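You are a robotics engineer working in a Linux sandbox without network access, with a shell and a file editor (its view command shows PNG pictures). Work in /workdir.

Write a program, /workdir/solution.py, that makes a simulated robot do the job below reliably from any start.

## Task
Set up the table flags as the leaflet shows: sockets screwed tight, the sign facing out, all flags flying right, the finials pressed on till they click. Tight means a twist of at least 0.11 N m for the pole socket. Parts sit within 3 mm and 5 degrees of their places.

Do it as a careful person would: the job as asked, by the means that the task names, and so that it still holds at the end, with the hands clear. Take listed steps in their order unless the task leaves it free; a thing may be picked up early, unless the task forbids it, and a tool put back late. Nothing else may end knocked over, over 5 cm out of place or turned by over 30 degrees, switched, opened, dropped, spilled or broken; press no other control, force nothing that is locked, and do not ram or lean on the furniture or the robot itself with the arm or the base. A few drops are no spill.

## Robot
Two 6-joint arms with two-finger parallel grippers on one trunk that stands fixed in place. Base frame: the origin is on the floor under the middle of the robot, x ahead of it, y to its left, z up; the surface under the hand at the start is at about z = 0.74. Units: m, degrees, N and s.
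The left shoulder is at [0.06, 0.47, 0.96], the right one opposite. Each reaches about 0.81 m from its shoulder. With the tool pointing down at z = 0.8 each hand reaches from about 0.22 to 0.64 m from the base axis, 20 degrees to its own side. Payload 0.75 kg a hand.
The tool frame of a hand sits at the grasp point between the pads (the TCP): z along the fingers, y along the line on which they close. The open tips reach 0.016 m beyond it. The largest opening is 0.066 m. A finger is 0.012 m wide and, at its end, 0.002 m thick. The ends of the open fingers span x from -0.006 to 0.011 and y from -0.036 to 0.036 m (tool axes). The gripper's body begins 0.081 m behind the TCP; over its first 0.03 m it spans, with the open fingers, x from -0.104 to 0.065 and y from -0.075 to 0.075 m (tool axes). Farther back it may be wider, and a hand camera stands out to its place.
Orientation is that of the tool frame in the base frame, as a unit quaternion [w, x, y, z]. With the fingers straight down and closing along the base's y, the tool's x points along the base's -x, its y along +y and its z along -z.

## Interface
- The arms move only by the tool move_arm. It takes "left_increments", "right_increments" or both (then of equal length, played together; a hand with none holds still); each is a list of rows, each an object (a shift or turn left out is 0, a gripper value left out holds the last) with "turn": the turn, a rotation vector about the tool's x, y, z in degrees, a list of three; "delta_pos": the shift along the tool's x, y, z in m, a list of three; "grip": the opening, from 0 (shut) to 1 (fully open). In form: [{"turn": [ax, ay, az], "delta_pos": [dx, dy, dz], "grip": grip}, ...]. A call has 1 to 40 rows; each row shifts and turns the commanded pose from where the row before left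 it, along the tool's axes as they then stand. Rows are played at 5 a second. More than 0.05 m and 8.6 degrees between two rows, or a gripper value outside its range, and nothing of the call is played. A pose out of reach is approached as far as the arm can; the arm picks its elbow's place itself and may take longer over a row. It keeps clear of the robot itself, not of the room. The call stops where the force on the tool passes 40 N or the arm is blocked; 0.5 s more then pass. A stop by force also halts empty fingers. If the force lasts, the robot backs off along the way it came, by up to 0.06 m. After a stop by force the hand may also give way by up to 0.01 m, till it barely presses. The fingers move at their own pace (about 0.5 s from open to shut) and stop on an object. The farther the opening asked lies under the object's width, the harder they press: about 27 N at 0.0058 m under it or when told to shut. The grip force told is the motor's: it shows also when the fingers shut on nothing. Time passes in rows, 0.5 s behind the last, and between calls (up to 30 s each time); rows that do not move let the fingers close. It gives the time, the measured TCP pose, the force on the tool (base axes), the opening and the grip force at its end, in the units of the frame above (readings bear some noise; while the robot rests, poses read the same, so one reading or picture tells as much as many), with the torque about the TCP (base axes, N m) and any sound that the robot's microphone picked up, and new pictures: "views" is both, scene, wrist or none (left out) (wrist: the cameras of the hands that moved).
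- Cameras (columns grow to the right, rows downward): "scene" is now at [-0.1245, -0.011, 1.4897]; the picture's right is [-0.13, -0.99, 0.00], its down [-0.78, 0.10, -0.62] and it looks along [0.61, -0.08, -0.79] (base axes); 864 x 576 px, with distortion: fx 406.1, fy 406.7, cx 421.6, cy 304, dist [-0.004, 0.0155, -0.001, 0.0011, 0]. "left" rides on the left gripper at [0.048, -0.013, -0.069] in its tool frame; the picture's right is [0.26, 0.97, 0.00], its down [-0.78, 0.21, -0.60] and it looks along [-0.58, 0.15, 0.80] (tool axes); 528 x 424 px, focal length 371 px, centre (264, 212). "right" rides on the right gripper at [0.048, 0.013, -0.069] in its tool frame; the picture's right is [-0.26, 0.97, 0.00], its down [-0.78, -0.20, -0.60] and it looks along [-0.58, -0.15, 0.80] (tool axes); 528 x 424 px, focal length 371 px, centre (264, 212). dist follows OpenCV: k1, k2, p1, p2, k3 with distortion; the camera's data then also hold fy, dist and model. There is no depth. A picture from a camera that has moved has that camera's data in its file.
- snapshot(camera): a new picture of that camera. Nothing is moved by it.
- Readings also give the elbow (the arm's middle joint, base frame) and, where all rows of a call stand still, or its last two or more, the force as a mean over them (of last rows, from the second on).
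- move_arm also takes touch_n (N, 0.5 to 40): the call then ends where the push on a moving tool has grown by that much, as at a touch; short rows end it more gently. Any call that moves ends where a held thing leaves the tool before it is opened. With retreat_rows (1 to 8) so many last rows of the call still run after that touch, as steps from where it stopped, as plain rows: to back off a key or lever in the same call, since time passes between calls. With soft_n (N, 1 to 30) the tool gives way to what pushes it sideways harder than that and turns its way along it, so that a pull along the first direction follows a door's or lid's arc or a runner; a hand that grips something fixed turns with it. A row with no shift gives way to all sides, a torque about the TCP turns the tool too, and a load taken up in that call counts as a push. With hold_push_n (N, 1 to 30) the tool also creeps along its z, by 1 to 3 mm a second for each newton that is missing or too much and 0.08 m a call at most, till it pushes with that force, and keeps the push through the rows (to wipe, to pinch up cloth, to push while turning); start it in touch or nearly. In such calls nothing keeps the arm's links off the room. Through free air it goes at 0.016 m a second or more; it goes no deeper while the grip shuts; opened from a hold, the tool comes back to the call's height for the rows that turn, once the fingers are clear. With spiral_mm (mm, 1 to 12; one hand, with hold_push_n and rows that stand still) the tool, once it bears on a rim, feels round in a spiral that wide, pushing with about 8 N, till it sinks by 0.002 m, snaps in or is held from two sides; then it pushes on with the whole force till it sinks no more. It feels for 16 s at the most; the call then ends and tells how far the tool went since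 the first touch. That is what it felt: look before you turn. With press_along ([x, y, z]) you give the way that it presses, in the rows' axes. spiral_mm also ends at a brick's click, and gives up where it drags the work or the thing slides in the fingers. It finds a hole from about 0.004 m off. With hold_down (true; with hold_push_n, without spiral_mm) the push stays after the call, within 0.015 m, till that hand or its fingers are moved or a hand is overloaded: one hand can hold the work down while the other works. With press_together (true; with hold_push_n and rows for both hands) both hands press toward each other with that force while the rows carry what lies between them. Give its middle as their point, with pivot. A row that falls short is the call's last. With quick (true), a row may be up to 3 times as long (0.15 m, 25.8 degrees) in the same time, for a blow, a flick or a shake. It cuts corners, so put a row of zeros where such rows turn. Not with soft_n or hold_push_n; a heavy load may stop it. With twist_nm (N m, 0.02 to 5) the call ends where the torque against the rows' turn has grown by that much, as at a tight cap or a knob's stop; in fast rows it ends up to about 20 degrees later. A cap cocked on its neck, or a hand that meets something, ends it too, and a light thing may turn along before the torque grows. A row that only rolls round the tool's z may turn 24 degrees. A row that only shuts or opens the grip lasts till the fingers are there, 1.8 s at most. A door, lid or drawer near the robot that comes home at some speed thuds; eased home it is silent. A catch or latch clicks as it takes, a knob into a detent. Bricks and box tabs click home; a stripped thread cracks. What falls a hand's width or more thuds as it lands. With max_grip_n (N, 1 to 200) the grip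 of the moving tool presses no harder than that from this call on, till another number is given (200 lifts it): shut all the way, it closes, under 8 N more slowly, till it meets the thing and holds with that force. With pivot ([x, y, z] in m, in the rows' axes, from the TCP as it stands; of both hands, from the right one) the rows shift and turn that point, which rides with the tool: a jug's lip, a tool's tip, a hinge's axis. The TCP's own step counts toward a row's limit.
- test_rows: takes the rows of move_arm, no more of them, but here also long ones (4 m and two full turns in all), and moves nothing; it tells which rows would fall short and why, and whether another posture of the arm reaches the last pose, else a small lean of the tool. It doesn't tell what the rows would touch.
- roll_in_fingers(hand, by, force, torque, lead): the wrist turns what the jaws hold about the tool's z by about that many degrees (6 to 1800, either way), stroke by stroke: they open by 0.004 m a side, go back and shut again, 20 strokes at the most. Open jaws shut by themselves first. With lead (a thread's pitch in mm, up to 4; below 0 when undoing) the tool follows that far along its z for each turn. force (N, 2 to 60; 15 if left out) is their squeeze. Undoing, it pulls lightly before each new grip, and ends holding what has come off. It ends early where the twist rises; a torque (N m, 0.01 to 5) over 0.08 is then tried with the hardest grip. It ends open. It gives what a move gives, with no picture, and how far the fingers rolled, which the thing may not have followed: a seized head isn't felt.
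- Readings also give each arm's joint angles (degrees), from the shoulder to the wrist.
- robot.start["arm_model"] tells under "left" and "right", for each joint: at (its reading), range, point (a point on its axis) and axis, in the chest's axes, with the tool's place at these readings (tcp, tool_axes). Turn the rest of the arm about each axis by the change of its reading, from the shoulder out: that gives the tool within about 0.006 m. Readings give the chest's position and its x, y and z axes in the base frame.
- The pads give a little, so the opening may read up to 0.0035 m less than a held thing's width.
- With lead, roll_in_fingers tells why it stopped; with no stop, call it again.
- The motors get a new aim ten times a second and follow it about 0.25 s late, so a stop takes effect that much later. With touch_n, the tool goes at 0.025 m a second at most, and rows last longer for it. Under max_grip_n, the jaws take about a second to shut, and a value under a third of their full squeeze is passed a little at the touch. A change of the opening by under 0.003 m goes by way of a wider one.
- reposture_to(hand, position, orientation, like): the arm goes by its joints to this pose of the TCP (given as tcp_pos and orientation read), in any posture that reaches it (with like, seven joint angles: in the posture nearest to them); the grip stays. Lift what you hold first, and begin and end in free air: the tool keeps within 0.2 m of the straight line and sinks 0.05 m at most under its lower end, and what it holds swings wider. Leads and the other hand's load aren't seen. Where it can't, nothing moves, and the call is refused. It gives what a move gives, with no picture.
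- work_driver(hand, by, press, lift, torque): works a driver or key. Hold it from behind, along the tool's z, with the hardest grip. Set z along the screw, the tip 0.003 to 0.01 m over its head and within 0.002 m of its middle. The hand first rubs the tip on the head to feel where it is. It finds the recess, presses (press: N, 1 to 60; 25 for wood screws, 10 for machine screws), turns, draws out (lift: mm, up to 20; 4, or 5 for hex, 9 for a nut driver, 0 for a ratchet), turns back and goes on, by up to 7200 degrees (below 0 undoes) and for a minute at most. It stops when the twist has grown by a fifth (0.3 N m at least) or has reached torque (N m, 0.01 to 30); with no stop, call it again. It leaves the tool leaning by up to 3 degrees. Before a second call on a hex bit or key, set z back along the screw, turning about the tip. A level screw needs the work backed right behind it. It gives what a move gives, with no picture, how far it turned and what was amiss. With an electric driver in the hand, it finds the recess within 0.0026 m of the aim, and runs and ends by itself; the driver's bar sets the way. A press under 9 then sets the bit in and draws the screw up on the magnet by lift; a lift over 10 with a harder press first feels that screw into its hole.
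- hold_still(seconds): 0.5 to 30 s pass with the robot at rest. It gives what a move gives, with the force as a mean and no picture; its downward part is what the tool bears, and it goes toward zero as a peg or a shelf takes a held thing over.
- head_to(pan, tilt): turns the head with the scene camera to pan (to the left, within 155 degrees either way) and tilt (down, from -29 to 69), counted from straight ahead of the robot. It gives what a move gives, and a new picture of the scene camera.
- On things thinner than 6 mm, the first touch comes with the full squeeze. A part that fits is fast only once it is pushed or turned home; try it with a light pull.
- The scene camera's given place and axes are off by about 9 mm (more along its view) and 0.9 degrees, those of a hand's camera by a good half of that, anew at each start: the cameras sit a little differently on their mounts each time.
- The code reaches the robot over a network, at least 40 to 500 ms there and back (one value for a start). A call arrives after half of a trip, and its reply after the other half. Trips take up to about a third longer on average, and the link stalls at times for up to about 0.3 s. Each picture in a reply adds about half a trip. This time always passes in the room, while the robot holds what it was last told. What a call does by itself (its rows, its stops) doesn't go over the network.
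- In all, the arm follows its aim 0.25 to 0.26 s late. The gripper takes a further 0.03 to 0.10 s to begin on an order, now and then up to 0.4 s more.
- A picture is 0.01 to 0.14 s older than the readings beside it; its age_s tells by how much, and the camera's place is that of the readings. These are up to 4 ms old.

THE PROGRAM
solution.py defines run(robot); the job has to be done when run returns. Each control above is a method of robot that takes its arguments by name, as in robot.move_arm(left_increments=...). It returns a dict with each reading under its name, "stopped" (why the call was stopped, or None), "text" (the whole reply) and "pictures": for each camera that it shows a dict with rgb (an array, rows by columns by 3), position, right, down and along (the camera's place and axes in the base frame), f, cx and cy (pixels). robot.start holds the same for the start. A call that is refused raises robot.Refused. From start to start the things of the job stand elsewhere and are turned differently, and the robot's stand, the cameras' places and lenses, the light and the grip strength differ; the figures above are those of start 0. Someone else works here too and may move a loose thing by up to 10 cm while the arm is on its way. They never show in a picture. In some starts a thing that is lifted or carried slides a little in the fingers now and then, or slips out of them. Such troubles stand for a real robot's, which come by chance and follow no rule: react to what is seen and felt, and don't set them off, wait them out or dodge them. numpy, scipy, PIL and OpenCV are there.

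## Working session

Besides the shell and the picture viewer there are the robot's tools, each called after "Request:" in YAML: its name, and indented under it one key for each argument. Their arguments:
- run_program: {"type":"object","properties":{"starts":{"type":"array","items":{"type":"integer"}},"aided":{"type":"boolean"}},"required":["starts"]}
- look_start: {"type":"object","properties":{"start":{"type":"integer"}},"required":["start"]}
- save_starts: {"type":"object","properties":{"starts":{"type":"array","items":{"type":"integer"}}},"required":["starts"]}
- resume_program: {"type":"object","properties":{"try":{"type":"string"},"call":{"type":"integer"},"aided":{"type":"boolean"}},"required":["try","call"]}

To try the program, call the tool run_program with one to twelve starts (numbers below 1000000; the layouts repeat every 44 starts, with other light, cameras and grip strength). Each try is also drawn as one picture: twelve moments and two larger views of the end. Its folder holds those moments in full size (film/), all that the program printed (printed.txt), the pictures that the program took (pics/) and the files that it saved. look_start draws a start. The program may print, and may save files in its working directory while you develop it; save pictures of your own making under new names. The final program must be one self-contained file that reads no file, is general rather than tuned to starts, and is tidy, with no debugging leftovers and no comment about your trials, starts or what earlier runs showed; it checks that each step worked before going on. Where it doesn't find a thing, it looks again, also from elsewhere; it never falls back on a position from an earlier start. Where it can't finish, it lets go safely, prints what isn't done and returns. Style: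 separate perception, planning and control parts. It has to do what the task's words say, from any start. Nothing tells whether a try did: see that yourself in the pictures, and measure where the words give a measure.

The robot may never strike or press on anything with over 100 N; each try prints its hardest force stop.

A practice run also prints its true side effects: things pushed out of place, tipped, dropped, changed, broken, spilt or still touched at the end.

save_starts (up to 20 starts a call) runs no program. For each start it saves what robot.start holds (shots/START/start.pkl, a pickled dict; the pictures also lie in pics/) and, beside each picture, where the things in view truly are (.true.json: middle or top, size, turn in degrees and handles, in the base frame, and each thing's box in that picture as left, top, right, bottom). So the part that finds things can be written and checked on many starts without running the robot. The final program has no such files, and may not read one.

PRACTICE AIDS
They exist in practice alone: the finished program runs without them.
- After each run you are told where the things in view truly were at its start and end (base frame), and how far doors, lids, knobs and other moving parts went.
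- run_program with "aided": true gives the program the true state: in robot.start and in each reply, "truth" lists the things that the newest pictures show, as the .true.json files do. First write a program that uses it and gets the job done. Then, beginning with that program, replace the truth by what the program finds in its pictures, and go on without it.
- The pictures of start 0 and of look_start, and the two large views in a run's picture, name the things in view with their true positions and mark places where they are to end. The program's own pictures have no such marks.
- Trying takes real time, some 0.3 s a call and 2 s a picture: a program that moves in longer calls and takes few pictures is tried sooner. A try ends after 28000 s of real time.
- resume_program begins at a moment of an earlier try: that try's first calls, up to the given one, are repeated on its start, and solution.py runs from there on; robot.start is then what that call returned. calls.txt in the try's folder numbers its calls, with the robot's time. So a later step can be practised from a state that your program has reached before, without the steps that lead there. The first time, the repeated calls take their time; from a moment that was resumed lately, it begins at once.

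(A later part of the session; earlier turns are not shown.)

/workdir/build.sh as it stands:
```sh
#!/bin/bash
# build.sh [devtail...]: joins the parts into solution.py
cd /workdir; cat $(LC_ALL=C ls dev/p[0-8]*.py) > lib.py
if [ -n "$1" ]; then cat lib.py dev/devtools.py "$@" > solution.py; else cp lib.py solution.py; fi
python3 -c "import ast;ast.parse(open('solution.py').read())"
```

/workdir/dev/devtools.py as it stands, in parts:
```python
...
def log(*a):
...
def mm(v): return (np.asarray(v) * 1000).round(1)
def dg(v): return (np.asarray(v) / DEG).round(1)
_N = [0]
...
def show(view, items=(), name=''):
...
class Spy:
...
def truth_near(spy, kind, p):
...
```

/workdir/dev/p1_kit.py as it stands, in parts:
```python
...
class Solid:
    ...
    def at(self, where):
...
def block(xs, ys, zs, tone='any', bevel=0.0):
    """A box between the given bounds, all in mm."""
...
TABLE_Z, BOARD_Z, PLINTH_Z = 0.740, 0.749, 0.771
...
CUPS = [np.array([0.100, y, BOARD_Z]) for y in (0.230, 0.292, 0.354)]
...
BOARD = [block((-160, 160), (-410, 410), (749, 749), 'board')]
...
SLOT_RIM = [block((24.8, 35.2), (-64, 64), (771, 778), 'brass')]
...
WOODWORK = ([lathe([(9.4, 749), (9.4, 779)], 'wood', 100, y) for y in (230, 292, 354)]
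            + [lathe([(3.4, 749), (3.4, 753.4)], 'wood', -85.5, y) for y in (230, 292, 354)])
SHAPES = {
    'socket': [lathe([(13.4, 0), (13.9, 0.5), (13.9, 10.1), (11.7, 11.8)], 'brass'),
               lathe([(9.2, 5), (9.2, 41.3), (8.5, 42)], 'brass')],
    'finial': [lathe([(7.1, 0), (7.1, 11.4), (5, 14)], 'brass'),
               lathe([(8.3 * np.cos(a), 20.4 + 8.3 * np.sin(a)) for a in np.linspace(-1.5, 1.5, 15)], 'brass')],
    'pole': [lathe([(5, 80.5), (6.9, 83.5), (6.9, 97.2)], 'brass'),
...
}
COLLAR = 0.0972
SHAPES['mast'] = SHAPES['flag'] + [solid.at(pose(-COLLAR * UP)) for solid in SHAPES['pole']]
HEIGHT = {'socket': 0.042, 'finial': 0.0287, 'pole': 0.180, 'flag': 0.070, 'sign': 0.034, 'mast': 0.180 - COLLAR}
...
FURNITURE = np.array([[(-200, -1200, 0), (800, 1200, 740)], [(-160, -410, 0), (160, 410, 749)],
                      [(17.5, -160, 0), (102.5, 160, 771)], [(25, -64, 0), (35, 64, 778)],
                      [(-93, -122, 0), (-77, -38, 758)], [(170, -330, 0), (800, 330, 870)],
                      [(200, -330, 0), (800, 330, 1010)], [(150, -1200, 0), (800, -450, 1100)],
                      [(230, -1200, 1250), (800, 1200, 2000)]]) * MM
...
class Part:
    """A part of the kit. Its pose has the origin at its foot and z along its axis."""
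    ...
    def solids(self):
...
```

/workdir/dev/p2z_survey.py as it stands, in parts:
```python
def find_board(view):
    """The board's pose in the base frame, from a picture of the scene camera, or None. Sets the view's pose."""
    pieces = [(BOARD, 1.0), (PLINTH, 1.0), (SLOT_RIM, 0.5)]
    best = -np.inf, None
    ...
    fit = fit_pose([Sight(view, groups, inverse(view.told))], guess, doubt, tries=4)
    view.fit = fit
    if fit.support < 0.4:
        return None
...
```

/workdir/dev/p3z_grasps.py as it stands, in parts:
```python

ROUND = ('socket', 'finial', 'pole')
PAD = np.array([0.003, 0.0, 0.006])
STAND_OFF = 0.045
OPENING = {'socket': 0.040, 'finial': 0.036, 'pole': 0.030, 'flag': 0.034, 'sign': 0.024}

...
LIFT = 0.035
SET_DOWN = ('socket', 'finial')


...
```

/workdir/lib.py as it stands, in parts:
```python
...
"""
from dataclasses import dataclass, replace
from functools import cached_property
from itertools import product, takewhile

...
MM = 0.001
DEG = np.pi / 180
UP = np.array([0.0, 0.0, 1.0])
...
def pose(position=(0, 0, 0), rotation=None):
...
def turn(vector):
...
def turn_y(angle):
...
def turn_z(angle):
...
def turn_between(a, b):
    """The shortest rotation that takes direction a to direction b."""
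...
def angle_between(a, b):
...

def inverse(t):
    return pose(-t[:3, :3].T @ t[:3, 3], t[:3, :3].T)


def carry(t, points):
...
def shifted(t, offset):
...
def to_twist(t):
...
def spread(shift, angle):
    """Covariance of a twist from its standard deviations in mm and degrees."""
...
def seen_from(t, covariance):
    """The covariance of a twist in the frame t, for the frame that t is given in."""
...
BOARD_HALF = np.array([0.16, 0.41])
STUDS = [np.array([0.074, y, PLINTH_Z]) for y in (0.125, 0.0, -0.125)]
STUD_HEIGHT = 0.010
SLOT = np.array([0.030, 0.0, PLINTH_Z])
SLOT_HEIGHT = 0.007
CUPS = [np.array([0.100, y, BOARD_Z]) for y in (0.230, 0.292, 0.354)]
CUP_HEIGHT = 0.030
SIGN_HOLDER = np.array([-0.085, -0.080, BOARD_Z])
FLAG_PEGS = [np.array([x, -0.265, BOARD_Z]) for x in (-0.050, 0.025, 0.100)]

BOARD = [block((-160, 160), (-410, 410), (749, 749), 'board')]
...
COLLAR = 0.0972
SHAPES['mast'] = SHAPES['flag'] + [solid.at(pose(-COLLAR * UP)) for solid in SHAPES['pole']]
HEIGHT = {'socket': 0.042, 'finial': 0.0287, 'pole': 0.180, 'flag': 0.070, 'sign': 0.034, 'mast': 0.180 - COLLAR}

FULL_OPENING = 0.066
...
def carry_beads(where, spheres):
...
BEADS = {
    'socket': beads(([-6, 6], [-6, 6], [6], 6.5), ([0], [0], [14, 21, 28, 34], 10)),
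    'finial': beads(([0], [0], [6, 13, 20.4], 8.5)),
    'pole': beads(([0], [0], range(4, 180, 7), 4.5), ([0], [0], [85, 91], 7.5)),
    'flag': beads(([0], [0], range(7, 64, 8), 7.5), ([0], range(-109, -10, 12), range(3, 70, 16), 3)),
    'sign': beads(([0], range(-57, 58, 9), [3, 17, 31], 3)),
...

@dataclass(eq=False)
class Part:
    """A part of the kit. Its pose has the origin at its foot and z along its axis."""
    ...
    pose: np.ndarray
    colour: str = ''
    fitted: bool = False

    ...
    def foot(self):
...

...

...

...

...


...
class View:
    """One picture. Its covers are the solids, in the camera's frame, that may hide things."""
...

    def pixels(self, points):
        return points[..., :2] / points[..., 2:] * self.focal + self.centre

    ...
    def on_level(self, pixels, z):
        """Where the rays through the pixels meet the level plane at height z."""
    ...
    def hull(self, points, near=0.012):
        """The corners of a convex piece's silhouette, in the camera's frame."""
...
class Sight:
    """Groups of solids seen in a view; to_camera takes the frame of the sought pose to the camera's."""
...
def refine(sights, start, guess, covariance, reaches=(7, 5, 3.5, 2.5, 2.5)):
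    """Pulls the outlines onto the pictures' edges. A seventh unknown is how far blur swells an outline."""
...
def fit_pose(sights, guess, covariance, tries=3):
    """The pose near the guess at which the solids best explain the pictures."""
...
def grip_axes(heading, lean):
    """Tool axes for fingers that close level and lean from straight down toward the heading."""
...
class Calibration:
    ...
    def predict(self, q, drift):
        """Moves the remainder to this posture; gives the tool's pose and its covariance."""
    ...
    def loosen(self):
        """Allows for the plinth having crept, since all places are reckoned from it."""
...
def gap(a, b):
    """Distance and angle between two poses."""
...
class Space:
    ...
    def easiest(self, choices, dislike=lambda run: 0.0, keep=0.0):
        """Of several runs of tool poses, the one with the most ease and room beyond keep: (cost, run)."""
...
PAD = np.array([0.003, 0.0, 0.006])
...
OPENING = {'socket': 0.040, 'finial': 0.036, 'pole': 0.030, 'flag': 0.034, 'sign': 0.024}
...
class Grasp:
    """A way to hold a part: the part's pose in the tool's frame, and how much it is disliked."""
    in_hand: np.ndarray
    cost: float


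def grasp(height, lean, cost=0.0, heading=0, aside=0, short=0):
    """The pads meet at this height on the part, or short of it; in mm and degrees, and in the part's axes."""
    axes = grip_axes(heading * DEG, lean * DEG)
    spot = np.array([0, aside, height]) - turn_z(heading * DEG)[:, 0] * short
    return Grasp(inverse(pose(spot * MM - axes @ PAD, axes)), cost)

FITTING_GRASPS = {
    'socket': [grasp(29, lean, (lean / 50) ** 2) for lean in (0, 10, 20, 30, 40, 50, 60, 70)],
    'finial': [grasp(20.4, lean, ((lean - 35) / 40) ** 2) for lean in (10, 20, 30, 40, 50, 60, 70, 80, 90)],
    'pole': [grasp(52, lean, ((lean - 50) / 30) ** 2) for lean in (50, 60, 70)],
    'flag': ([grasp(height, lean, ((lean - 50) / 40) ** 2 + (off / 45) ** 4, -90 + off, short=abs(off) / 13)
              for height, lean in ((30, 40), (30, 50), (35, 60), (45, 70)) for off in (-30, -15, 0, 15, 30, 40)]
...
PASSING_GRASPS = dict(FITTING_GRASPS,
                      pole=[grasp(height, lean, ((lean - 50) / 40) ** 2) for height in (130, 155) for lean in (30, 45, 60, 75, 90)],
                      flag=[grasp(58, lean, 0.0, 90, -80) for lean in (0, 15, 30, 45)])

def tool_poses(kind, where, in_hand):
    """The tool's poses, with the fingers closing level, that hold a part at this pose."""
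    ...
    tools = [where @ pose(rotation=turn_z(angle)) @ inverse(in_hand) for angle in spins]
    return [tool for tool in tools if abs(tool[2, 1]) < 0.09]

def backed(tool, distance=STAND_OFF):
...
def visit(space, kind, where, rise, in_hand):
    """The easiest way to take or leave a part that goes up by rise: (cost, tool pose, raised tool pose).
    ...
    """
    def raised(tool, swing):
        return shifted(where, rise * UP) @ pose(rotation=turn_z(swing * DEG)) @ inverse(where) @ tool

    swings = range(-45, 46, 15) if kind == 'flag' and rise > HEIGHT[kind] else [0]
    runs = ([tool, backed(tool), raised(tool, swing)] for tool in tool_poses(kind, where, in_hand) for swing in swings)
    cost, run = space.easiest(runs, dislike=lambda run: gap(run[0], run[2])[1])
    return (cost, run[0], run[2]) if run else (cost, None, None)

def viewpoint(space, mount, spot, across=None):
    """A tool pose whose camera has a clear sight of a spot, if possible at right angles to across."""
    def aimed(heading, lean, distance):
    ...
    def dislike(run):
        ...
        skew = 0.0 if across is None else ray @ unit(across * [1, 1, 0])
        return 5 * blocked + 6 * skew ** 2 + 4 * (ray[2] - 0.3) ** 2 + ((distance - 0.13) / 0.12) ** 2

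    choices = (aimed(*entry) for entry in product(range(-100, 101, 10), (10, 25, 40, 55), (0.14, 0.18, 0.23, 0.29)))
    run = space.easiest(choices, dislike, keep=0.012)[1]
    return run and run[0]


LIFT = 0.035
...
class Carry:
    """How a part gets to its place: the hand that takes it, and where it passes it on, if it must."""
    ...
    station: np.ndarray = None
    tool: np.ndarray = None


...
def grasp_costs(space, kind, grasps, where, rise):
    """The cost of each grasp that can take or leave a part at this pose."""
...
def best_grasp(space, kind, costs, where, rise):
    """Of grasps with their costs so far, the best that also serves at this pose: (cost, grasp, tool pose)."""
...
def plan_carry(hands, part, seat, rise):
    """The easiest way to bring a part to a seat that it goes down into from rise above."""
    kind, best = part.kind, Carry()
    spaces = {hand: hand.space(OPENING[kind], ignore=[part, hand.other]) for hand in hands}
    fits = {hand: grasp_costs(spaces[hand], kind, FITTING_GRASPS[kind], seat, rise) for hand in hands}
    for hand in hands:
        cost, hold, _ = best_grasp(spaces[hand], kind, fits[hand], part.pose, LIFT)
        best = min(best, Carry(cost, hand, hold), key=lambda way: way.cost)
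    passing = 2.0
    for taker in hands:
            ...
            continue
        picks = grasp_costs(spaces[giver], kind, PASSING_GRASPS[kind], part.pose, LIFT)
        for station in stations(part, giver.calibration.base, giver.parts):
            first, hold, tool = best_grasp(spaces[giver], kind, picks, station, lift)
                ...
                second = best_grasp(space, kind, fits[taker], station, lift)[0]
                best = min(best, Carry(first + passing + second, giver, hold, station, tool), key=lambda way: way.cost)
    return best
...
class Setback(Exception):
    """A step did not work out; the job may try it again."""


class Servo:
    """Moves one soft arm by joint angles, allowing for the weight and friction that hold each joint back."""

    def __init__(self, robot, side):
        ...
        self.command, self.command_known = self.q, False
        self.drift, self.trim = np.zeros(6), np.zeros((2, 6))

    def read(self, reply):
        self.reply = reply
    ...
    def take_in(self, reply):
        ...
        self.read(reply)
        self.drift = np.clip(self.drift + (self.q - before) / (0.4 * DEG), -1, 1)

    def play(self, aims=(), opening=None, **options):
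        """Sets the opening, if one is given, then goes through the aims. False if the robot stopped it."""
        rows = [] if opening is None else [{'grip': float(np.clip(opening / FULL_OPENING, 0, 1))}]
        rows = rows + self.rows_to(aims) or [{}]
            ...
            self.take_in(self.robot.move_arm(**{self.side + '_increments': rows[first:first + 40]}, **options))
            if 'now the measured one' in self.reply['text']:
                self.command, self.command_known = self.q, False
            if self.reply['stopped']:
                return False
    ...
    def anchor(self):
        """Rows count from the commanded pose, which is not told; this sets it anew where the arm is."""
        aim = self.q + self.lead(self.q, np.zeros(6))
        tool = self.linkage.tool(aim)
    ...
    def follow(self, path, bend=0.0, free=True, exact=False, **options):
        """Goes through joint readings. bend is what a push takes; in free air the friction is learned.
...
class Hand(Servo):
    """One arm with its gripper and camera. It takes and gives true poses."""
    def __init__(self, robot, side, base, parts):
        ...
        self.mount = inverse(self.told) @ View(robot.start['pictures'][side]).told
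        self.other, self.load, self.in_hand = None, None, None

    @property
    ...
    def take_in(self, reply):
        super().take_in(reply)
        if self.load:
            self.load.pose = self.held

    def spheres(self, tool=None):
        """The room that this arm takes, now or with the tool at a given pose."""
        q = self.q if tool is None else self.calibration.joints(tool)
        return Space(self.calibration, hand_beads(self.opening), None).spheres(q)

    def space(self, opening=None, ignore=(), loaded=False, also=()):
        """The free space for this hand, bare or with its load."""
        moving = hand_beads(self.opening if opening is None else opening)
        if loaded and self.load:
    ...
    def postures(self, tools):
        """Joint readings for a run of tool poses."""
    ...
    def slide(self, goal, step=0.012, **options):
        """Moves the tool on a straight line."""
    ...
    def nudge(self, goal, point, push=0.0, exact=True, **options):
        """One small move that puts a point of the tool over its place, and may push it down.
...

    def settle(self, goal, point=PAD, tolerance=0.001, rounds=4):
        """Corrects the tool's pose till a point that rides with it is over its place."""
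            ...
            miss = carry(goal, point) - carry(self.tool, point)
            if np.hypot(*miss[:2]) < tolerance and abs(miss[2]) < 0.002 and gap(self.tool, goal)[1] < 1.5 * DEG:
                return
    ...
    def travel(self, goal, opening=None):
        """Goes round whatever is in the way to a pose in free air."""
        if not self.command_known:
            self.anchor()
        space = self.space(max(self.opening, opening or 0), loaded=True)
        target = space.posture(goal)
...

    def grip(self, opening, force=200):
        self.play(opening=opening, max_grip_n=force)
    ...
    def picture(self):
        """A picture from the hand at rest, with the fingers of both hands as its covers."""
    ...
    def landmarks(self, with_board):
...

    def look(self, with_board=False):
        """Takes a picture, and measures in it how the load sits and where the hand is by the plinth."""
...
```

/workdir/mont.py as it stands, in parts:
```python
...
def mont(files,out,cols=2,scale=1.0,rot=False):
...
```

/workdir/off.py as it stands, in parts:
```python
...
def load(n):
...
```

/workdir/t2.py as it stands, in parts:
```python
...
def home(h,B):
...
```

View /workdir/start0/pics/000_scene.png

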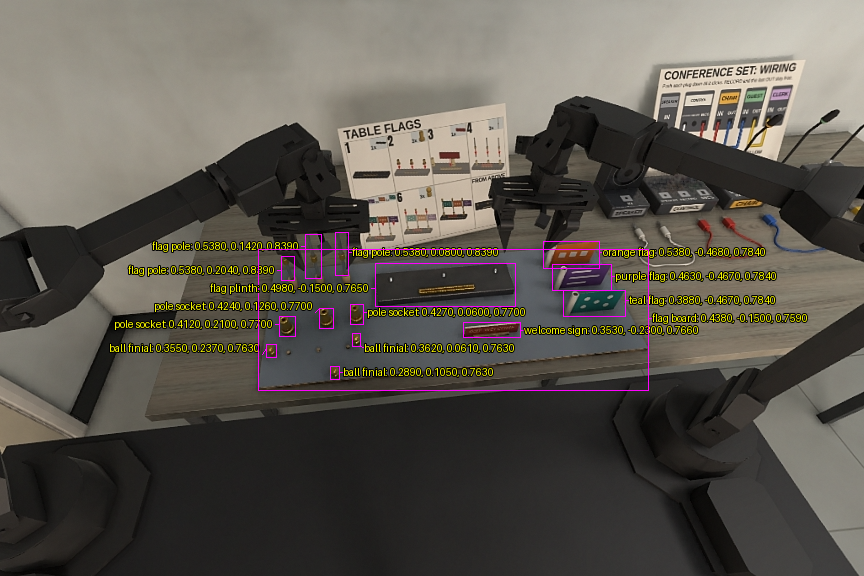

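```bash
cd /workdir && ls runs && ls runs/025_start6 runs/025_start6/pics | head -50 && python3 -c "
import json
T=json.load(open('shots/8/pics/000_scene.true.json'))
for t in T['things']: print(t)
"; ls shots/8 shots/8/pics
```

```text
002_start1
005_start26
006_start7
007_start10
008_start7
009_start7
010_start7
011_start7
012_start7
013_start7
014_start7
015_start7
016_start6
017_start6
018_start11
018_start6
019_start10
020_start6
021_start11
021_start12
021_start13
021_start6
022_start11
022_start6
023_start6
024_start6
025_start6
runs/025_start6:
calls.txt
ck_fin_orange.pkl
ck_fin_teal.pkl
ck_finial_orange.pkl
ck_finial_teal.pkl
dbg
dev.txt
film
film.png
pics
printed.txt
solution.py
times.txt

runs/025_start6/pics:
720_right.json
720_right.png
722_right.json
722_right.png
727_right.json
727_right.png
730_right.json
730_right.png
733_right.json
733_right.png
734_left.json
734_left.png
738_left.json
738_left.png
740_left.json
740_left.png
749_left.json
749_left.png
750_right.json
750_right.png
751_right.json
751_right.png
752_right.json
752_right.png
753_right.json
753_right.png
754_right.json
754_right.png
755_right.json
755_right.png
756_right.json
756_right.png
757_right.json
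757_right.png
{'name': 'flag pole', 'centre': [0.638, 0.18, 0.839], 'size': [0.014, 0.014, 0.18], 'yaw': -90.0, 'tilt': 0, 'foot_top_z': [0.749, 0.929], 'box': [319, 274, 332, 331]}
{'name': 'teal flag', 'centre': [0.488, -0.367, 0.784], 'size': [0.119, 0.014, 0.07], 'yaw': -90.0, 'tilt': 0, 'foot_top_z': [0.749, 0.819], 'box': [567, 362, 636, 392]}
{'name': 'flag pole', 'centre': [0.638, 0.242, 0.839], 'size': [0.014, 0.014, 0.18], 'yaw': -90.0, 'tilt': 0, 'foot_top_z': [0.749, 0.929], 'box': [288, 279, 304, 331]}
{'name': 'orange flag', 'centre': [0.638, -0.368, 0.784], 'size': [0.119, 0.014, 0.07], 'yaw': -90.0, 'tilt': 0, 'foot_top_z': [0.749, 0.819], 'box': [550, 311, 610, 338]}
{'name': 'flag pole', 'centre': [0.638, 0.304, 0.839], 'size': [0.014, 0.014, 0.18], 'yaw': -90.0, 'tilt': 0, 'foot_top_z': [0.749, 0.929], 'box': [264, 304, 275, 332]}
{'name': 'purple flag', 'centre': [0.563, -0.368, 0.784], 'size': [0.119, 0.014, 0.07], 'yaw': -90.0, 'tilt': 0, 'foot_top_z': [0.749, 0.819], 'box': [557, 334, 622, 363]}
{'name': 'welcome sign', 'centre': [0.453, -0.13, 0.766], 'size': [0.12, 0.004, 0.034], 'yaw': -90.0, 'tilt': 0, 'foot_top_z': [0.749, 0.783], 'box': [449, 392, 513, 405]}
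{'name': 'pole socket', 'centre': [0.572, 0.159, 0.77], 'size': [0.028, 0.027, 0.042], 'yaw': 84.0, 'tilt': 0, 'foot_top_z': [0.749, 0.791], 'box': [331, 344, 344, 365]}
{'name': 'ball finial', 'centre': [0.404, 0.183, 0.763], 'size': [0.017, 0.017, 0.029], 'yaw': 113.0, 'tilt': 0, 'foot_top_z': [0.749, 0.778], 'box': [309, 417, 319, 432]}
{'name': 'pole socket', 'centre': [0.512, 0.234, 0.77], 'size': [0.028, 0.027, 0.042], 'yaw': -36.0, 'tilt': 0, 'foot_top_z': [0.749, 0.791], 'box': [289, 366, 305, 389]}
{'name': 'ball finial', 'centre': [0.414, 0.267, 0.763], 'size': [0.017, 0.017, 0.029], 'yaw': -156.0, 'tilt': 0, 'foot_top_z': [0.749, 0.778], 'box': [264, 413, 275, 428]}
{'name': 'pole socket', 'centre': [0.563, 0.285, 0.77], 'size': [0.028, 0.027, 0.042], 'yaw': -105.0, 'tilt': 0, 'foot_top_z': [0.749, 0.791], 'box': [269, 348, 285, 370]}
{'name': 'ball finial', 'centre': [0.485, 0.373, 0.751], 'size': [0.017, 0.017, 0.029], 'yaw': 17.0, 'tilt': 113, 'foot_top_z': [0.734, 0.767], 'box': [217, 389, 233, 400]}
{'name': 'flag board', 'centre': [0.538, -0.05, 0.759], 'size': [0.82, 0.32, 0.039], 'yaw': -90.0, 'tilt': 0, 'foot_top_z': [0.74, 0.779], 'box': [215, 318, 664, 446]}
{'name': 'flag plinth', 'centre': [0.598, -0.05, 0.765], 'size': [0.32, 0.085, 0.032], 'yaw': -90.0, 'tilt': 0, 'foot_top_z': [0.749, 0.781], 'box': [360, 329, 513, 366]}
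shots/8:
pics
start.pkl

shots/8/pics:
000_left.json
000_left.png
000_left.true.json
000_right.json
000_right.png
000_right.true.json
000_scene.json
000_scene.png
000_scene.true.json
```

```bash
cd /workdir && python3 - <<'E'
s=open('dev/p2z_survey.py').read()
s=s.replace("    view.fit = fit\n","")
s+='''

BOARD_COLOUR = np.array([73, 77, 79])
# For each colour: its hue and how far that may stray, in degrees, and its usual saturation.
PAINTS = {'brass': (44, 16, 0.5), 'teal': (177, 25, 0.55), 'orange': (25, 10, 0.7), 'purple': (275, 35, 0.35),
          'red': (6, 14, 0.5)}
PAINTED = {'socket': SHAPES['socket'], 'finial': SHAPES['finial'], 'pole': SHAPES['pole'][:1],
           'flag': SHAPES['flag'][1:], 'sign': SHAPES['sign']}


def surface_z(spot):
    """The height of what a loose part rests on at this spot."""
    solid = FURNITURE[:3]
    return solid[((solid[:, 0, :2] < spot[:2]) & (spot[:2] < solid[:, 1, :2])).all(1), 1, 2].max(initial=TABLE_Z)


def resting_poses(kind):
    """The ways in which a part can stand or lie, with the middle of its paint over the origin."""
    turns = [turn_z(yaw * DEG) for yaw in {'flag': range(0, 360, 10), 'sign': range(-90, 90, 10)}.get(kind, [0])]
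    if kind in ROUND:
        turns += [turn_z(yaw * DEG) @ turn_y(np.pi / 2) for yaw in range(0, 360, 10 if kind == 'pole' else 30)]
    points = np.concatenate([solid.points for solid in SHAPES[kind]])
    paint = np.concatenate([solid.points for solid in PAINTED[kind]])
    middle = (paint.min(0) + paint.max(0)) / 2
    return [(pose(np.r_[-(r @ middle)[:2], -(points @ r[2]).min()], r), middle) for r in turns]


class Survey:
    """Finds the loose parts by their colours in a picture of the scene camera."""

    def __init__(self, view):
        self.view, self.to_camera = view, inverse(view.pose)
        board = np.median(view.smooth[self.mask(BOARD) > 0], axis=0)
        balanced = view.smooth * (BOARD_COLOUR / board / 255).astype(np.float32)
        self.hue, self.saturation, _ = cv2.split(cv2.cvtColor(balanced, cv2.COLOR_RGB2HSV))
        self.open = self.mask([block((-300, 165), (-540, 560), (740, 790)), block((-300, 100), (-420, 0), (740, 825))])
        self.explain(SLOT_RIM + WOODWORK)

    def mask(self, solids):
        """How much of each pixel the solids cover."""
        result = np.zeros(self.view.size[::-1], np.uint8)
        for solid in solids:
            corners = self.view.pixels(self.view.hull(carry(self.to_camera, solid.points)))
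            cv2.fillConvexPoly(result, np.round(corners * 16).astype(np.int32), 1, shift=4)
        return result.astype(np.float32)

    def explain(self, solids):
        """Takes what is known out of the search."""
        self.open *= 1 - cv2.dilate(self.mask(solids), np.ones((3, 3)))

    def paint(self, colour):
        hue, stray, saturation = PAINTS[colour]
        return (np.abs((self.hue - hue + 180) % 360 - 180) < stray) * np.clip(4 * self.saturation / saturation - 2.6, 0, 1)

    def shows(self, part):
        """The share of a part's paint that is seen where the part should be."""
        mask = self.mask([solid.at(part.pose) for solid in PAINTED[part.kind]])
        return (mask * self.paint(part.colour)).sum() / max(mask.sum(), 1)

    def match(self, kind, paint, pixel, rest, middle):
        """Slides one resting pose's silhouette round a pixel: (how well it covers the paint, pose)."""
        height, spot = carry(rest, middle)[2], np.array([0, 0, BOARD_Z])
        for _ in range(2):
            spot = self.view.on_level(pixel, surface_z(spot) + height)
        where = shifted(rest, spot - height * UP)
        mask = self.mask([solid.at(where) for solid in PAINTED[kind]])
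        x, y, w, h = cv2.boundingRect(mask.astype(np.uint8))
        reach = 10
        if min(x, y) < reach + 2 or (self.view.size - [x + w, y + h]).min() < reach + 2:
            return 0.0, where
        shape = mask[y - 2:y + h + 2, x - 2:x + w + 2]
        window = np.s_[y - 2 - reach:y + h + 2 + reach, x - 2 - reach:x + w + 2 + reach]
        inside, around, known = (cv2.matchTemplate(image[window], template, cv2.TM_CCORR) for image, template in (
            (paint, shape), (paint, cv2.dilate(shape, np.ones((5, 5))) - shape), (1 - self.open, shape)))
        score = inside / (shape.sum() - 0.5 * known + around)
        _, best, _, place = cv2.minMaxLoc(score)
        return best, shifted(where, self.view.on_level(pixel + np.array(place) - reach, spot[2]) - spot)

    def search(self, kind, colour):
        """The likeliest pose for a part that is not yet accounted for, or None."""
        paint = (self.paint(colour) * self.open).astype(np.float32)
        _, _, stats, pixels = cv2.connectedComponentsWithStats((paint > 0.5).astype(np.uint8))
        found = [self.match(kind, paint, pixel, *rest) for pixel in pixels[1:][stats[1:, cv2.CC_STAT_AREA] >= 8]
                 for rest in resting_poses(kind)]
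        self.found = found = sorted(found, key=lambda entry: -entry[0])
        if not found or found[0][0] < 0.25:
            return None
        if kind in SET_DOWN:
            return found[0][1]
        sight = Sight(self.view, [SHAPES[kind]], self.to_camera)
        fits = [refine([sight], where, where, resting_doubt(where, 4, 4), (3.5, 2.5, 2.5))
                for score, where in found[:40] if score > 0.7 * found[0][0]]
        self.fit = max(fits, key=lambda fit: fit.score)
        return max(fits, key=lambda fit: fit.score).pose


def resting_doubt(where, shift, yaw, lift=0.5, tilt=0.3):
    """The covariance, in its own frame, of a part that may have slid and turned on its surface."""
    level = spread(np.array([shift, shift, lift]), np.array([tilt, tilt, yaw]))
    return seen_from(pose(rotation=where[:3, :3].T), level)
'''
open('dev/p2z_survey.py','w').write(s)
s=open('dev/p3z_grasps.py').read()
s=s.replace("ROUND = ('socket', 'finial', 'pole')\n","").replace("SET_DOWN = ('socket', 'finial')\n","")
open('dev/p3z_grasps.py','w').write(s)
s=open('dev/p1_kit.py').read()
s=s.replace("COLLAR = 0.0972\n","ROUND = ('socket', 'finial', 'pole')\nSET_DOWN = ('socket', 'finial')\nCOLLAR = 0.0972\n")
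open('dev/p1_kit.py','w').write(s)
E
./build.sh; cat > t.py <<'E'
from off import *
import sys,time
for n in map(int,sys.argv[1:]):
    r,B,parts,L,R,T=load(n)
    v=View(r.start['pictures']['scene']); b=find_board(v)
    t0=time.time()
    S=Survey(v); out=[]; found=[]
    for c in CUPS:
        p=Part('pole',pose(c),'brass'); out.append('P%.2f'%S.shows(p)); S.explain(p.solids())
    for kind,col in [('flag','teal'),('flag','orange'),('flag','purple'),('sign','red')]+[('socket','brass')]*3+[('finial','brass')]*3:
        w=S.search(kind,col)
        if w is None: out.append(kind+' NONE'); continue
        p=Part(kind,w,col); S.explain(p.solids())
        c=carry(w,[0,-.0525 if kind=='flag' else 0,HEIGHT[kind]/2])
        tt=[t for t in T if NAMES.get(t['name'])==kind and (kind!='flag' or col in t['name'])]
        t=min(tt,key=lambda t:np.linalg.norm(t['centre']-B-c)) if tt else None
        e=np.linalg.norm((t['centre']-B-c)[:2])*1000 if t else -1
        out.append('%s%.2f/%.0f%s%s'%(kind[:2],S.found[0][0],e,'' if p.upright else 'L', '' if not t or t['tilt']<20 else '(L)')+('' if kind in ROUND else '/%.0f'%(np.arctan2(w[1,0],w[0,0])/DEG)))
    w=S.search('finial','brass'); 
    print(n,' '.join(out),'next %.2f'%(S.found[0][0] if S.found else 0),'%.1fs'%(time.time()-t0))
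E
python3 t.py 0 1 2 3 4 5 8 16 26 29 31 40
```

```text
0 P0.53 P0.58 P0.58 fl0.72/3/1 fl0.75/1/1 fl0.68/2/0 si0.61/2/0 so0.80/1 so0.80/0 so0.79/2 fi0.70/2 fi0.69/1 fi0.65/0 next 0.18 1.2s
1 P0.60 P0.59 P0.59 fl0.73/1/-0 fl0.79/1/1 fl0.67/2/1 si0.62/2/-0 so0.86/11L so0.83/10L so0.80/1 fi0.87/2 fi0.72/0 fi0.71/0 next 0.06 0.8s
2 P0.51 P0.56 P0.48 fl0.68/1/0 fl0.74/2/0 fl0.65/1/-0 si0.52/2/-0 so0.89/4 so0.75/1 so0.68/2 fi0.69/2 fi0.59/2 fi0.38/2 next 0.00 0.7s
3 P0.63 P0.58 P0.56 fl0.73/2/-0 fl0.77/0/0 fl0.71/1/-0 si0.61/2/-0 so0.83/2 so0.79/2 so0.78/1 fi0.80/1 fi0.77/5L fi0.69/4 next 0.18 0.8s
4 P0.51 P0.34 P0.54 fl0.67/2/0 fl0.76/1/1 fl0.64/2/0 si0.58/1/0 so0.89/3 so0.79/2 so0.79/2 fi0.80/2L(L) fi0.69/1 fi0.68/1 next 0.11 0.8s
5 P0.00 P0.00 P0.00 fl0.74/3/1 fl0.76/3/1 fl0.74/2/1 si0.65/1/-0 so0.81/3 so0.78/2 so0.78/3 fi0.76/5 fi0.72/2 fi0.71/2 next 0.18 1.3s
8 P0.65 P0.13 P0.67 fl0.76/2/1 fl0.76/1/1 fl0.71/1/0 si0.70/1/0 so0.83/2 so0.81/3 so0.79/2 fi0.83/3L(L) fi0.76/1 fi0.73/1 next 0.20 1.4s
16 P0.05 P0.43 P0.00 fl0.62/2/1 fl0.67/1/0 fl0.58/0/0 si0.53/3/0 so0.88/2L(L) so0.75/2 so0.72/2 fi0.65/4 fi0.64/4 fi0.62/3 next 0.00 0.7s
26 P0.59 P0.57 P0.62 fl0.73/2/0 fl0.77/1/0 fl0.70/2/1 si0.60/2/-0 so0.88/3L(L) so0.81/1 so0.80/2 fi0.68/3 fi0.68/3 fi0.68/1 next 0.18 1.0s
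29 P0.00 P0.55 P0.10 fl0.73/2/0 fl0.75/1/0 fl0.67/1/-0 si0.63/1/-0 so0.85/11L so0.78/7L so0.77/2 fi0.81/3L(L) fi0.67/4 fi0.64/3 next 0.00 0.7s
31 P0.70 P0.63 P0.70 fl0.74/2/-0 fl0.76/1/2 fl0.74/2/0 si0.59/4/0 so0.85/1 so0.85/2 so0.83/1 fi0.79/3L(L) fi0.74/1 fi0.74/1 next 0.19 1.0s
40 P0.47 P0.00 P0.57 fl0.71/2/0 fl0.74/1/1 fl0.69/1/-1 si0.60/2/0 so0.89/3 so0.73/2 so0.72/11L fi0.75/2L(L) fi0.62/4 fi0.61/3 next 0.00 0.6s
```

```bash
cd /workdir && python3 t.py $(seq 0 47) > t.out; python3 - <<'E'
import re
for l in open('/workdir/t.out'):
    toks=l.split()
    bad=[t for t in toks if re.match(r'(fl|si|so|fi)\d',t) and (float(re.match(r'..([\d.]+)',t).group(1))<0.5 or float(re.match(r'..[\d.]+/(-?\d+)',t).group(1))>6 or ('L' in t.replace('(L)',''))!=('(L)' in t) or (t[:2] in('fl','si') and abs(float(t.split('/')[2]))>3))]
    if bad or 'NONE' in l or float(toks[-2])>0.24: print(toks[0],bad,'NONE' in l,toks[-2])
E
```

```text
1 ['so0.86/11L', 'so0.83/10L'] False 0.06
2 ['fi0.38/2'] False 0.00
3 ['fi0.77/5L'] False 0.18
7 ['so0.81/10L'] False 0.00
10 ['so0.73/9L', 'fi0.48/2'] False 0.00
11 ['fi0.85/6L'] False 0.12
14 ['so0.81/9L'] False 0.00
18 ['fi0.84/9'] False 0.00
22 ['fi0.42/0'] False 0.00
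23 ['fi0.45/9L'] False 0.13
24 ['fi0.83/4L'] False 0.14
29 ['so0.85/11L', 'so0.78/7L'] False 0.00
33 ['so0.78/11L'] False 0.00
38 ['so0.77/10L'] False 0.00
39 ['so0.83/10L', 'so0.69/7L'] False 0.00
40 ['so0.72/11L'] False 0.00
42 ['fi0.60/7L'] False 0.00
43 ['so0.53/168', 'fi0.67/82L'] False 0.00
46 ['so0.69/10L', 'fi0.45/0'] False 0.00
47 ['so0.77/8L', 'fi0.79/2L', 'fi0.77/1L'] False 0.17
```

```bash
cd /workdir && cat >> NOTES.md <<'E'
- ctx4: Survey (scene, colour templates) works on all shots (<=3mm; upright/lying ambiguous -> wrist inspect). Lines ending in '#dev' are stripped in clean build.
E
cat > build.sh <<'E'
#!/bin/bash
# build.sh [devtail...]: joins the parts into solution.py; lines ending in #dev are dropped from the clean build
cd /workdir; cat $(LC_ALL=C ls dev/p[0-8]*.py) > full.py; grep -v '#dev$' full.py > lib.py
if [ -n "$1" ]; then cat full.py dev/devtools.py "$@" > solution.py; else cp lib.py solution.py; fi
python3 -c "import ast;ast.parse(open('solution.py').read());ast.parse(open('lib.py').read())"
E
python3 - <<'E'
import re
def sub(f,a,b,n=1):
    s=open(f).read(); assert a in s,(f,a); open(f,'w').write(s.replace(a,b,n))
k='dev/p1_kit.py'
sub(k,"SIGN_HOLDER = np.array([-0.085, -0.080, BOARD_Z])\nFLAG_PEGS = [np.array([x, -0.265, BOARD_Z]) for x in (-0.050, 0.025, 0.100)]\n","")
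sub(k,"STUD_HEIGHT = 0.010\n","")
sub(k,"SLOT_HEIGHT = 0.007\n","")
sub(k,"CUP_HEIGHT = 0.030\n","")
sub(k,"for y in (0.125, 0.0, -0.125)]","for y in (-0.125, 0.0, 0.125)]")
sub(k,"HEIGHT = {'socket': 0.042, 'finial': 0.0287, 'pole': 0.180, 'flag': 0.070, 'sign': 0.034, 'mast': 0.180 - COLLAR}",
"HEIGHT = {'socket': 0.042, 'finial': 0.0287, 'pole': 0.180, 'flag': 0.070, 'sign': 0.034, 'mast': 0.180 - COLLAR,\n          'stud': 0.010, 'slot': 0.007}")
sub(k,"    colour: str = ''","    colour: str = 'brass'")
s='dev/p2z_survey.py'
sub(s,"        self.found = found = sorted(","        found = sorted(")
sub(s,"        self.fit = max(fits, key=lambda fit: fit.score)\n","")
sub(s,"        score = inside / (shape.sum() - 0.5 * known + around)\n","        score = inside / (shape.sum() - 0.5 * known + around) * (0.88 + 0.12 * rest[2, 2])\n")
sub(s,'''def resting_doubt(''','''def identify(view, kind, spot):
    """How a small part stands or lies near a spot, from a close picture."""
    sight, fits = Sight(view, [SHAPES[kind]], inverse(view.pose)), []
    for rest, _ in resting_poses(kind):
        where = shifted(rest, np.r_[spot[:2], surface_z(spot)])
        doubt = resting_doubt(where, 8, 1, 2, 1) if rest[2, 2] > 0.5 else resting_doubt(where, 8, 12, 4, 12)
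        middle = pose(HEIGHT[kind] / 2 * UP)
        fits.append(fit_pose([sight], where, seen_from(middle, doubt), tries=2))
    return max(fits, key=lambda fit: fit.score * fit.support)


def resting_doubt(''')
sub(s,'''def resting_doubt(''','''def resting_doubt(''')
g='dev/p3z_grasps.py'
sub(g,'''    in_hand: np.ndarray
    cost: float


def grasp(height, lean, cost=0.0, heading=0, aside=0, short=0):
    """The pads meet at this height on the part, or short of it; in mm and degrees, and in the part's axes."""
    axes = grip_axes(heading * DEG, lean * DEG)
    spot = np.array([0, aside, height]) - turn_z(heading * DEG)[:, 0] * short
''','''    in_hand: np.ndarray
    cost: float


def grasp(height, lean, cost=0.0, heading=0, aside=0, short=0, shallow=0):
    """The pads meet at this height on the part, or short of it; in mm and degrees, and in the part's axes."""
    axes = grip_axes(heading * DEG, lean * DEG)
    spot = np.array([0, aside, height]) - turn_z(heading * DEG)[:, 0] * short - axes[:, 2] * shallow
''')
sub(g,'''    'socket': [grasp(29, lean, (lean / 50) ** 2) for lean in (0, 10, 20, 30, 40, 50, 60, 70)],
    'finial': [grasp(20.4, lean, ((lean - 35) / 40) ** 2) for lean in (10, 20, 30, 40, 50, 60, 70, 80, 90)],''',
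'''    'socket': ([grasp(29, lean, (lean / 50) ** 2) for lean in range(0, 71, 10)]
               + [grasp(29, lean, 0.5 + (lean / 50) ** 2, shallow=4) for lean in (50, 60, 70)]),
    'finial': ([grasp(20.4, lean, ((lean - 35) / 40) ** 2) for lean in range(10, 91, 10)]
               + [grasp(20.4, lean, 0.5 + ((lean - 35) / 40) ** 2, shallow=4.5) for lean in range(40, 91, 10)]),''')
sub(g,'''    runs = ([tool, backed(tool), raised(tool, swing)] for tool in tool_poses(kind, where, in_hand) for swing in swings)
''','''    runs = ([tool, backed(tool), moved(tool, swing, rise)] + [moved(tool, swing, 0.0)] * bool(swing)
            for tool in tool_poses(kind, where, in_hand) for swing in swings)
''')
sub(g,'''    def raised(tool, swing):
        return shifted(where, rise * UP)''','''    def moved(tool, swing, height):
        return shifted(where, height * UP)''')
sub(g,"def viewpoint(space, mount, spot, across=None):\n    \"\"\"A tool pose whose camera has a clear sight of a spot, if possible at right angles to across.\"\"\"",
"def viewpoint(space, mount, spot, slope, across=None):\n    \"\"\"A tool pose whose camera has a clear sight of a spot, if possible at right angles to across: (cost, pose).\"\"\"")
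sub(g,"4 * (ray[2] - 0.3) ** 2","4 * (ray[2] - np.sin(slope)) ** 2")
sub(g,"""(10, 25, 40, 55), (0.14, 0.18, 0.23, 0.29)))
    run = space.easiest(choices, dislike, keep=0.012)[1]
    return run and run[0]
""","""(10, 25, 40, 55, 70), (0.14, 0.18, 0.23, 0.29)))
    cost, run = space.easiest(choices, dislike, keep=0.012)
    return cost, run and run[0]


@dataclass
class Arc:
    \"\"\"The headings between which a hand can turn a socket, and the one that points away from its shoulder.\"\"\"
    merit: float = -np.inf
    hand: object = None
    hold: Grasp = None
    low: float = 0.0
    high: float = 0.0
    outward: float = 0.0


def widest_arc(hand, socket):
    space, best = hand.space(0.030, ignore=[socket, hand.other]), Arc()
    away = socket.foot - carry(hand.calibration.base, hand.linkage.shoulder)
    outward = np.arctan2(away[1], away[0])
    headings = outward + np.arange(-100, 101, 5) * DEG
    for lean in range(0, 71, 10):
        hold = grasp(28, lean)
        tools = [pose(socket.foot, turn_z(heading)) @ inverse(hold.in_hand) for heading in headings]
        free = [space.easiest([[tool]])[0] < 2.5 for tool in tools]
        for is_free, group in groupby(zip(free, headings), key=lambda entry: entry[0]):
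            run = [heading for _, heading in group]
            if is_free and len(run) > 4:
                merit = run[-1] - run[0] - 0.7 * lean * DEG
                best = max(best, Arc(merit, hand, hold, run[0], run[-1], outward), key=lambda arc: arc.merit)
    return best
""")
sub('dev/p0_geometry.py',"from itertools import product, takewhile","from itertools import groupby, product, takewhile")
sub('dev/p0_geometry.py','''def inverse(t):''','''def yaw_of(t):
    return np.arctan2(-t[0, 1], t[1, 1])


def inverse(t):''')
c='dev/p4_control.py'
sub(c,'''    """A step did not work out; the job may try it again."""
''','''    """A step did not work out; the job may try it again."""


class Lost(Setback):
    """A part is not where it was thought to be, and has to be found anew."""
''')
sub(c,'''        self.drift, self.trim = np.zeros(6), np.zeros((2, 6))
''','''        self.drift, self.trim = np.zeros(6), np.zeros((2, 6))
        self.heard_snap = False
''')
sub(c,'''        self.drift = np.clip(self.drift + (self.q - before) / (0.4 * DEG), -1, 1)
''','''        self.drift = np.clip(self.drift + (self.q - before) / (0.4 * DEG), -1, 1)
        self.heard_snap |= bool(re.search(r'heard:.*(snap|click)', reply['text']))
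        if 'now the measured one' in reply['text']:
            self.command, self.command_known = self.q, False
''')
sub(c,'''            if 'now the measured one' in self.reply['text']:
                self.command, self.command_known = self.q, False
            if self.reply['stopped']:''','''            if self.reply['stopped']:''')
sub('dev/p0_geometry.py',"from dataclasses import","import re\nfrom dataclasses import")
sub(c,'''        self.other, self.load, self.in_hand = None, None, None
''','''        self.home = base @ pose([0.30, -0.40 * self.linkage.sign, 1.08], grip_axes(0.3 * self.linkage.sign, 0))
        self.other, self.load, self.in_hand, self.load_width = None, None, None, 0.0
''')
sub(c,'''        if self.load:
            self.load.pose = self.held

    def spheres''','''        if self.load and ('left the tool' in (reply['stopped'] or '') or self.opening < 0.6 * self.load_width - 0.0006):
            part, self.load = self.load, None
            raise Lost(f'the {part.kind} slipped out of the {self.side} hand')
        if self.load:
            self.load.pose = self.held

    def spheres''')
sub(c,'''    def settle(self, goal, point=PAD, tolerance=0.001, rounds=4):''','''    def settle(self, goal, point=PAD, tolerance=0.001, angle=1.5 * DEG, rounds=4):''')
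sub(c,"gap(self.tool, goal)[1] < 1.5 * DEG:","gap(self.tool, goal)[1] < angle:")
sub(c,'''        if not self.command_known:
            self.anchor()
        space = self.space(max''','''        self.anchor()
        space = self.space(max''')
sub(c,'''        """Rows count from the commanded pose, which is not told; this sets it anew where the arm is."""
''','''        """Rows count from the commanded pose, which is not told; where it is unknown, this sets it anew."""
        if self.command_known:
            return
''')
sub(c,'''    def grip(self, opening''','''    def go_home(self):
        if gap(self.tool, self.home)[0] > 0.03:
            self.travel(self.home)

    def grip(self, opening''')
sub(c,'''        if self.load:
            doubt = seen_from(inverse(self.in_hand) @ pose(PAD), spread(np.array([2, 0.8, 2]), np.array([1.5, 3, 1.5])))
            view.load_fit = fit_pose([Sight(view, [SHAPES[self.load.kind]], inverse(self.mount))], self.in_hand, doubt)
            if view.load_fit.good:
                self.in_hand = view.load_fit.pose
            view.covers += [solid.at(inverse(self.mount) @ self.in_hand) for solid in SHAPES[self.load.kind]]
        tool, view.doubt = self.calibration.predict(self.q, self.drift)
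        view.fit = fit_pose([Sight(view, self.landmarks(with_board), inverse(self.mount))], inverse(tool),
                            seen_from(tool, view.doubt))
''','''        if self.load:
            view.load_fit = self.find_load(view)
            if view.load_fit.good:
                self.in_hand = view.load_fit.pose
            view.covers += [solid.at(inverse(self.mount) @ self.in_hand) for solid in SHAPES[self.load.kind]]
        tool, view.doubt = self.calibration.predict(self.q, self.drift)
        screens = [part for part in self.parts if part is not self.load
                   and (part is self.other.load or part.fitted and part.kind != 'socket')]
        view.fit = fit_pose([Sight(view.behind(screens), self.landmarks(with_board), inverse(self.mount))],
                            inverse(tool), seen_from(tool, view.doubt))
''')
sub(c,'''    def look(self, with_board=False):''','''    def find_load(self, view):
        """How the load sits in the fingers; where it fits badly, it may have slid or swung in them."""
        sight, pads = Sight(view, [SHAPES[self.load.kind]], inverse(self.mount)), inverse(self.in_hand) @ pose(PAD)
        fit = fit_pose([sight], self.in_hand, seen_from(pads, spread(np.array([2, 0.8, 2]), np.array([1.5, 3, 1.5]))))
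        if fit.support < 0.6:
            wide = seen_from(pads, spread(np.array([5, 0.8, 5]), np.array([2, 9, 2])))
            fit = max(fit, fit_pose([sight], self.in_hand, wide, tries=6), key=lambda fit: fit.score)
        return fit

    def look(self, with_board=False):''')
p='dev/p2_perception.py'
sub(p,'''    def pixels(self, points):''','''    def behind(self, parts):
        """The same picture with these parts among its covers."""
        view = copy(self)
        view.covers = self.covers + [solid.at(inverse(self.pose)) for part in parts for solid in part.solids()]
        return view

    def pixels(self, points):''')
sub('dev/p0_geometry.py',"from dataclasses import","from copy import copy\nfrom dataclasses import")
E
cat > dev/p5_skills.py <<'E'


# ---- taking and passing parts ----

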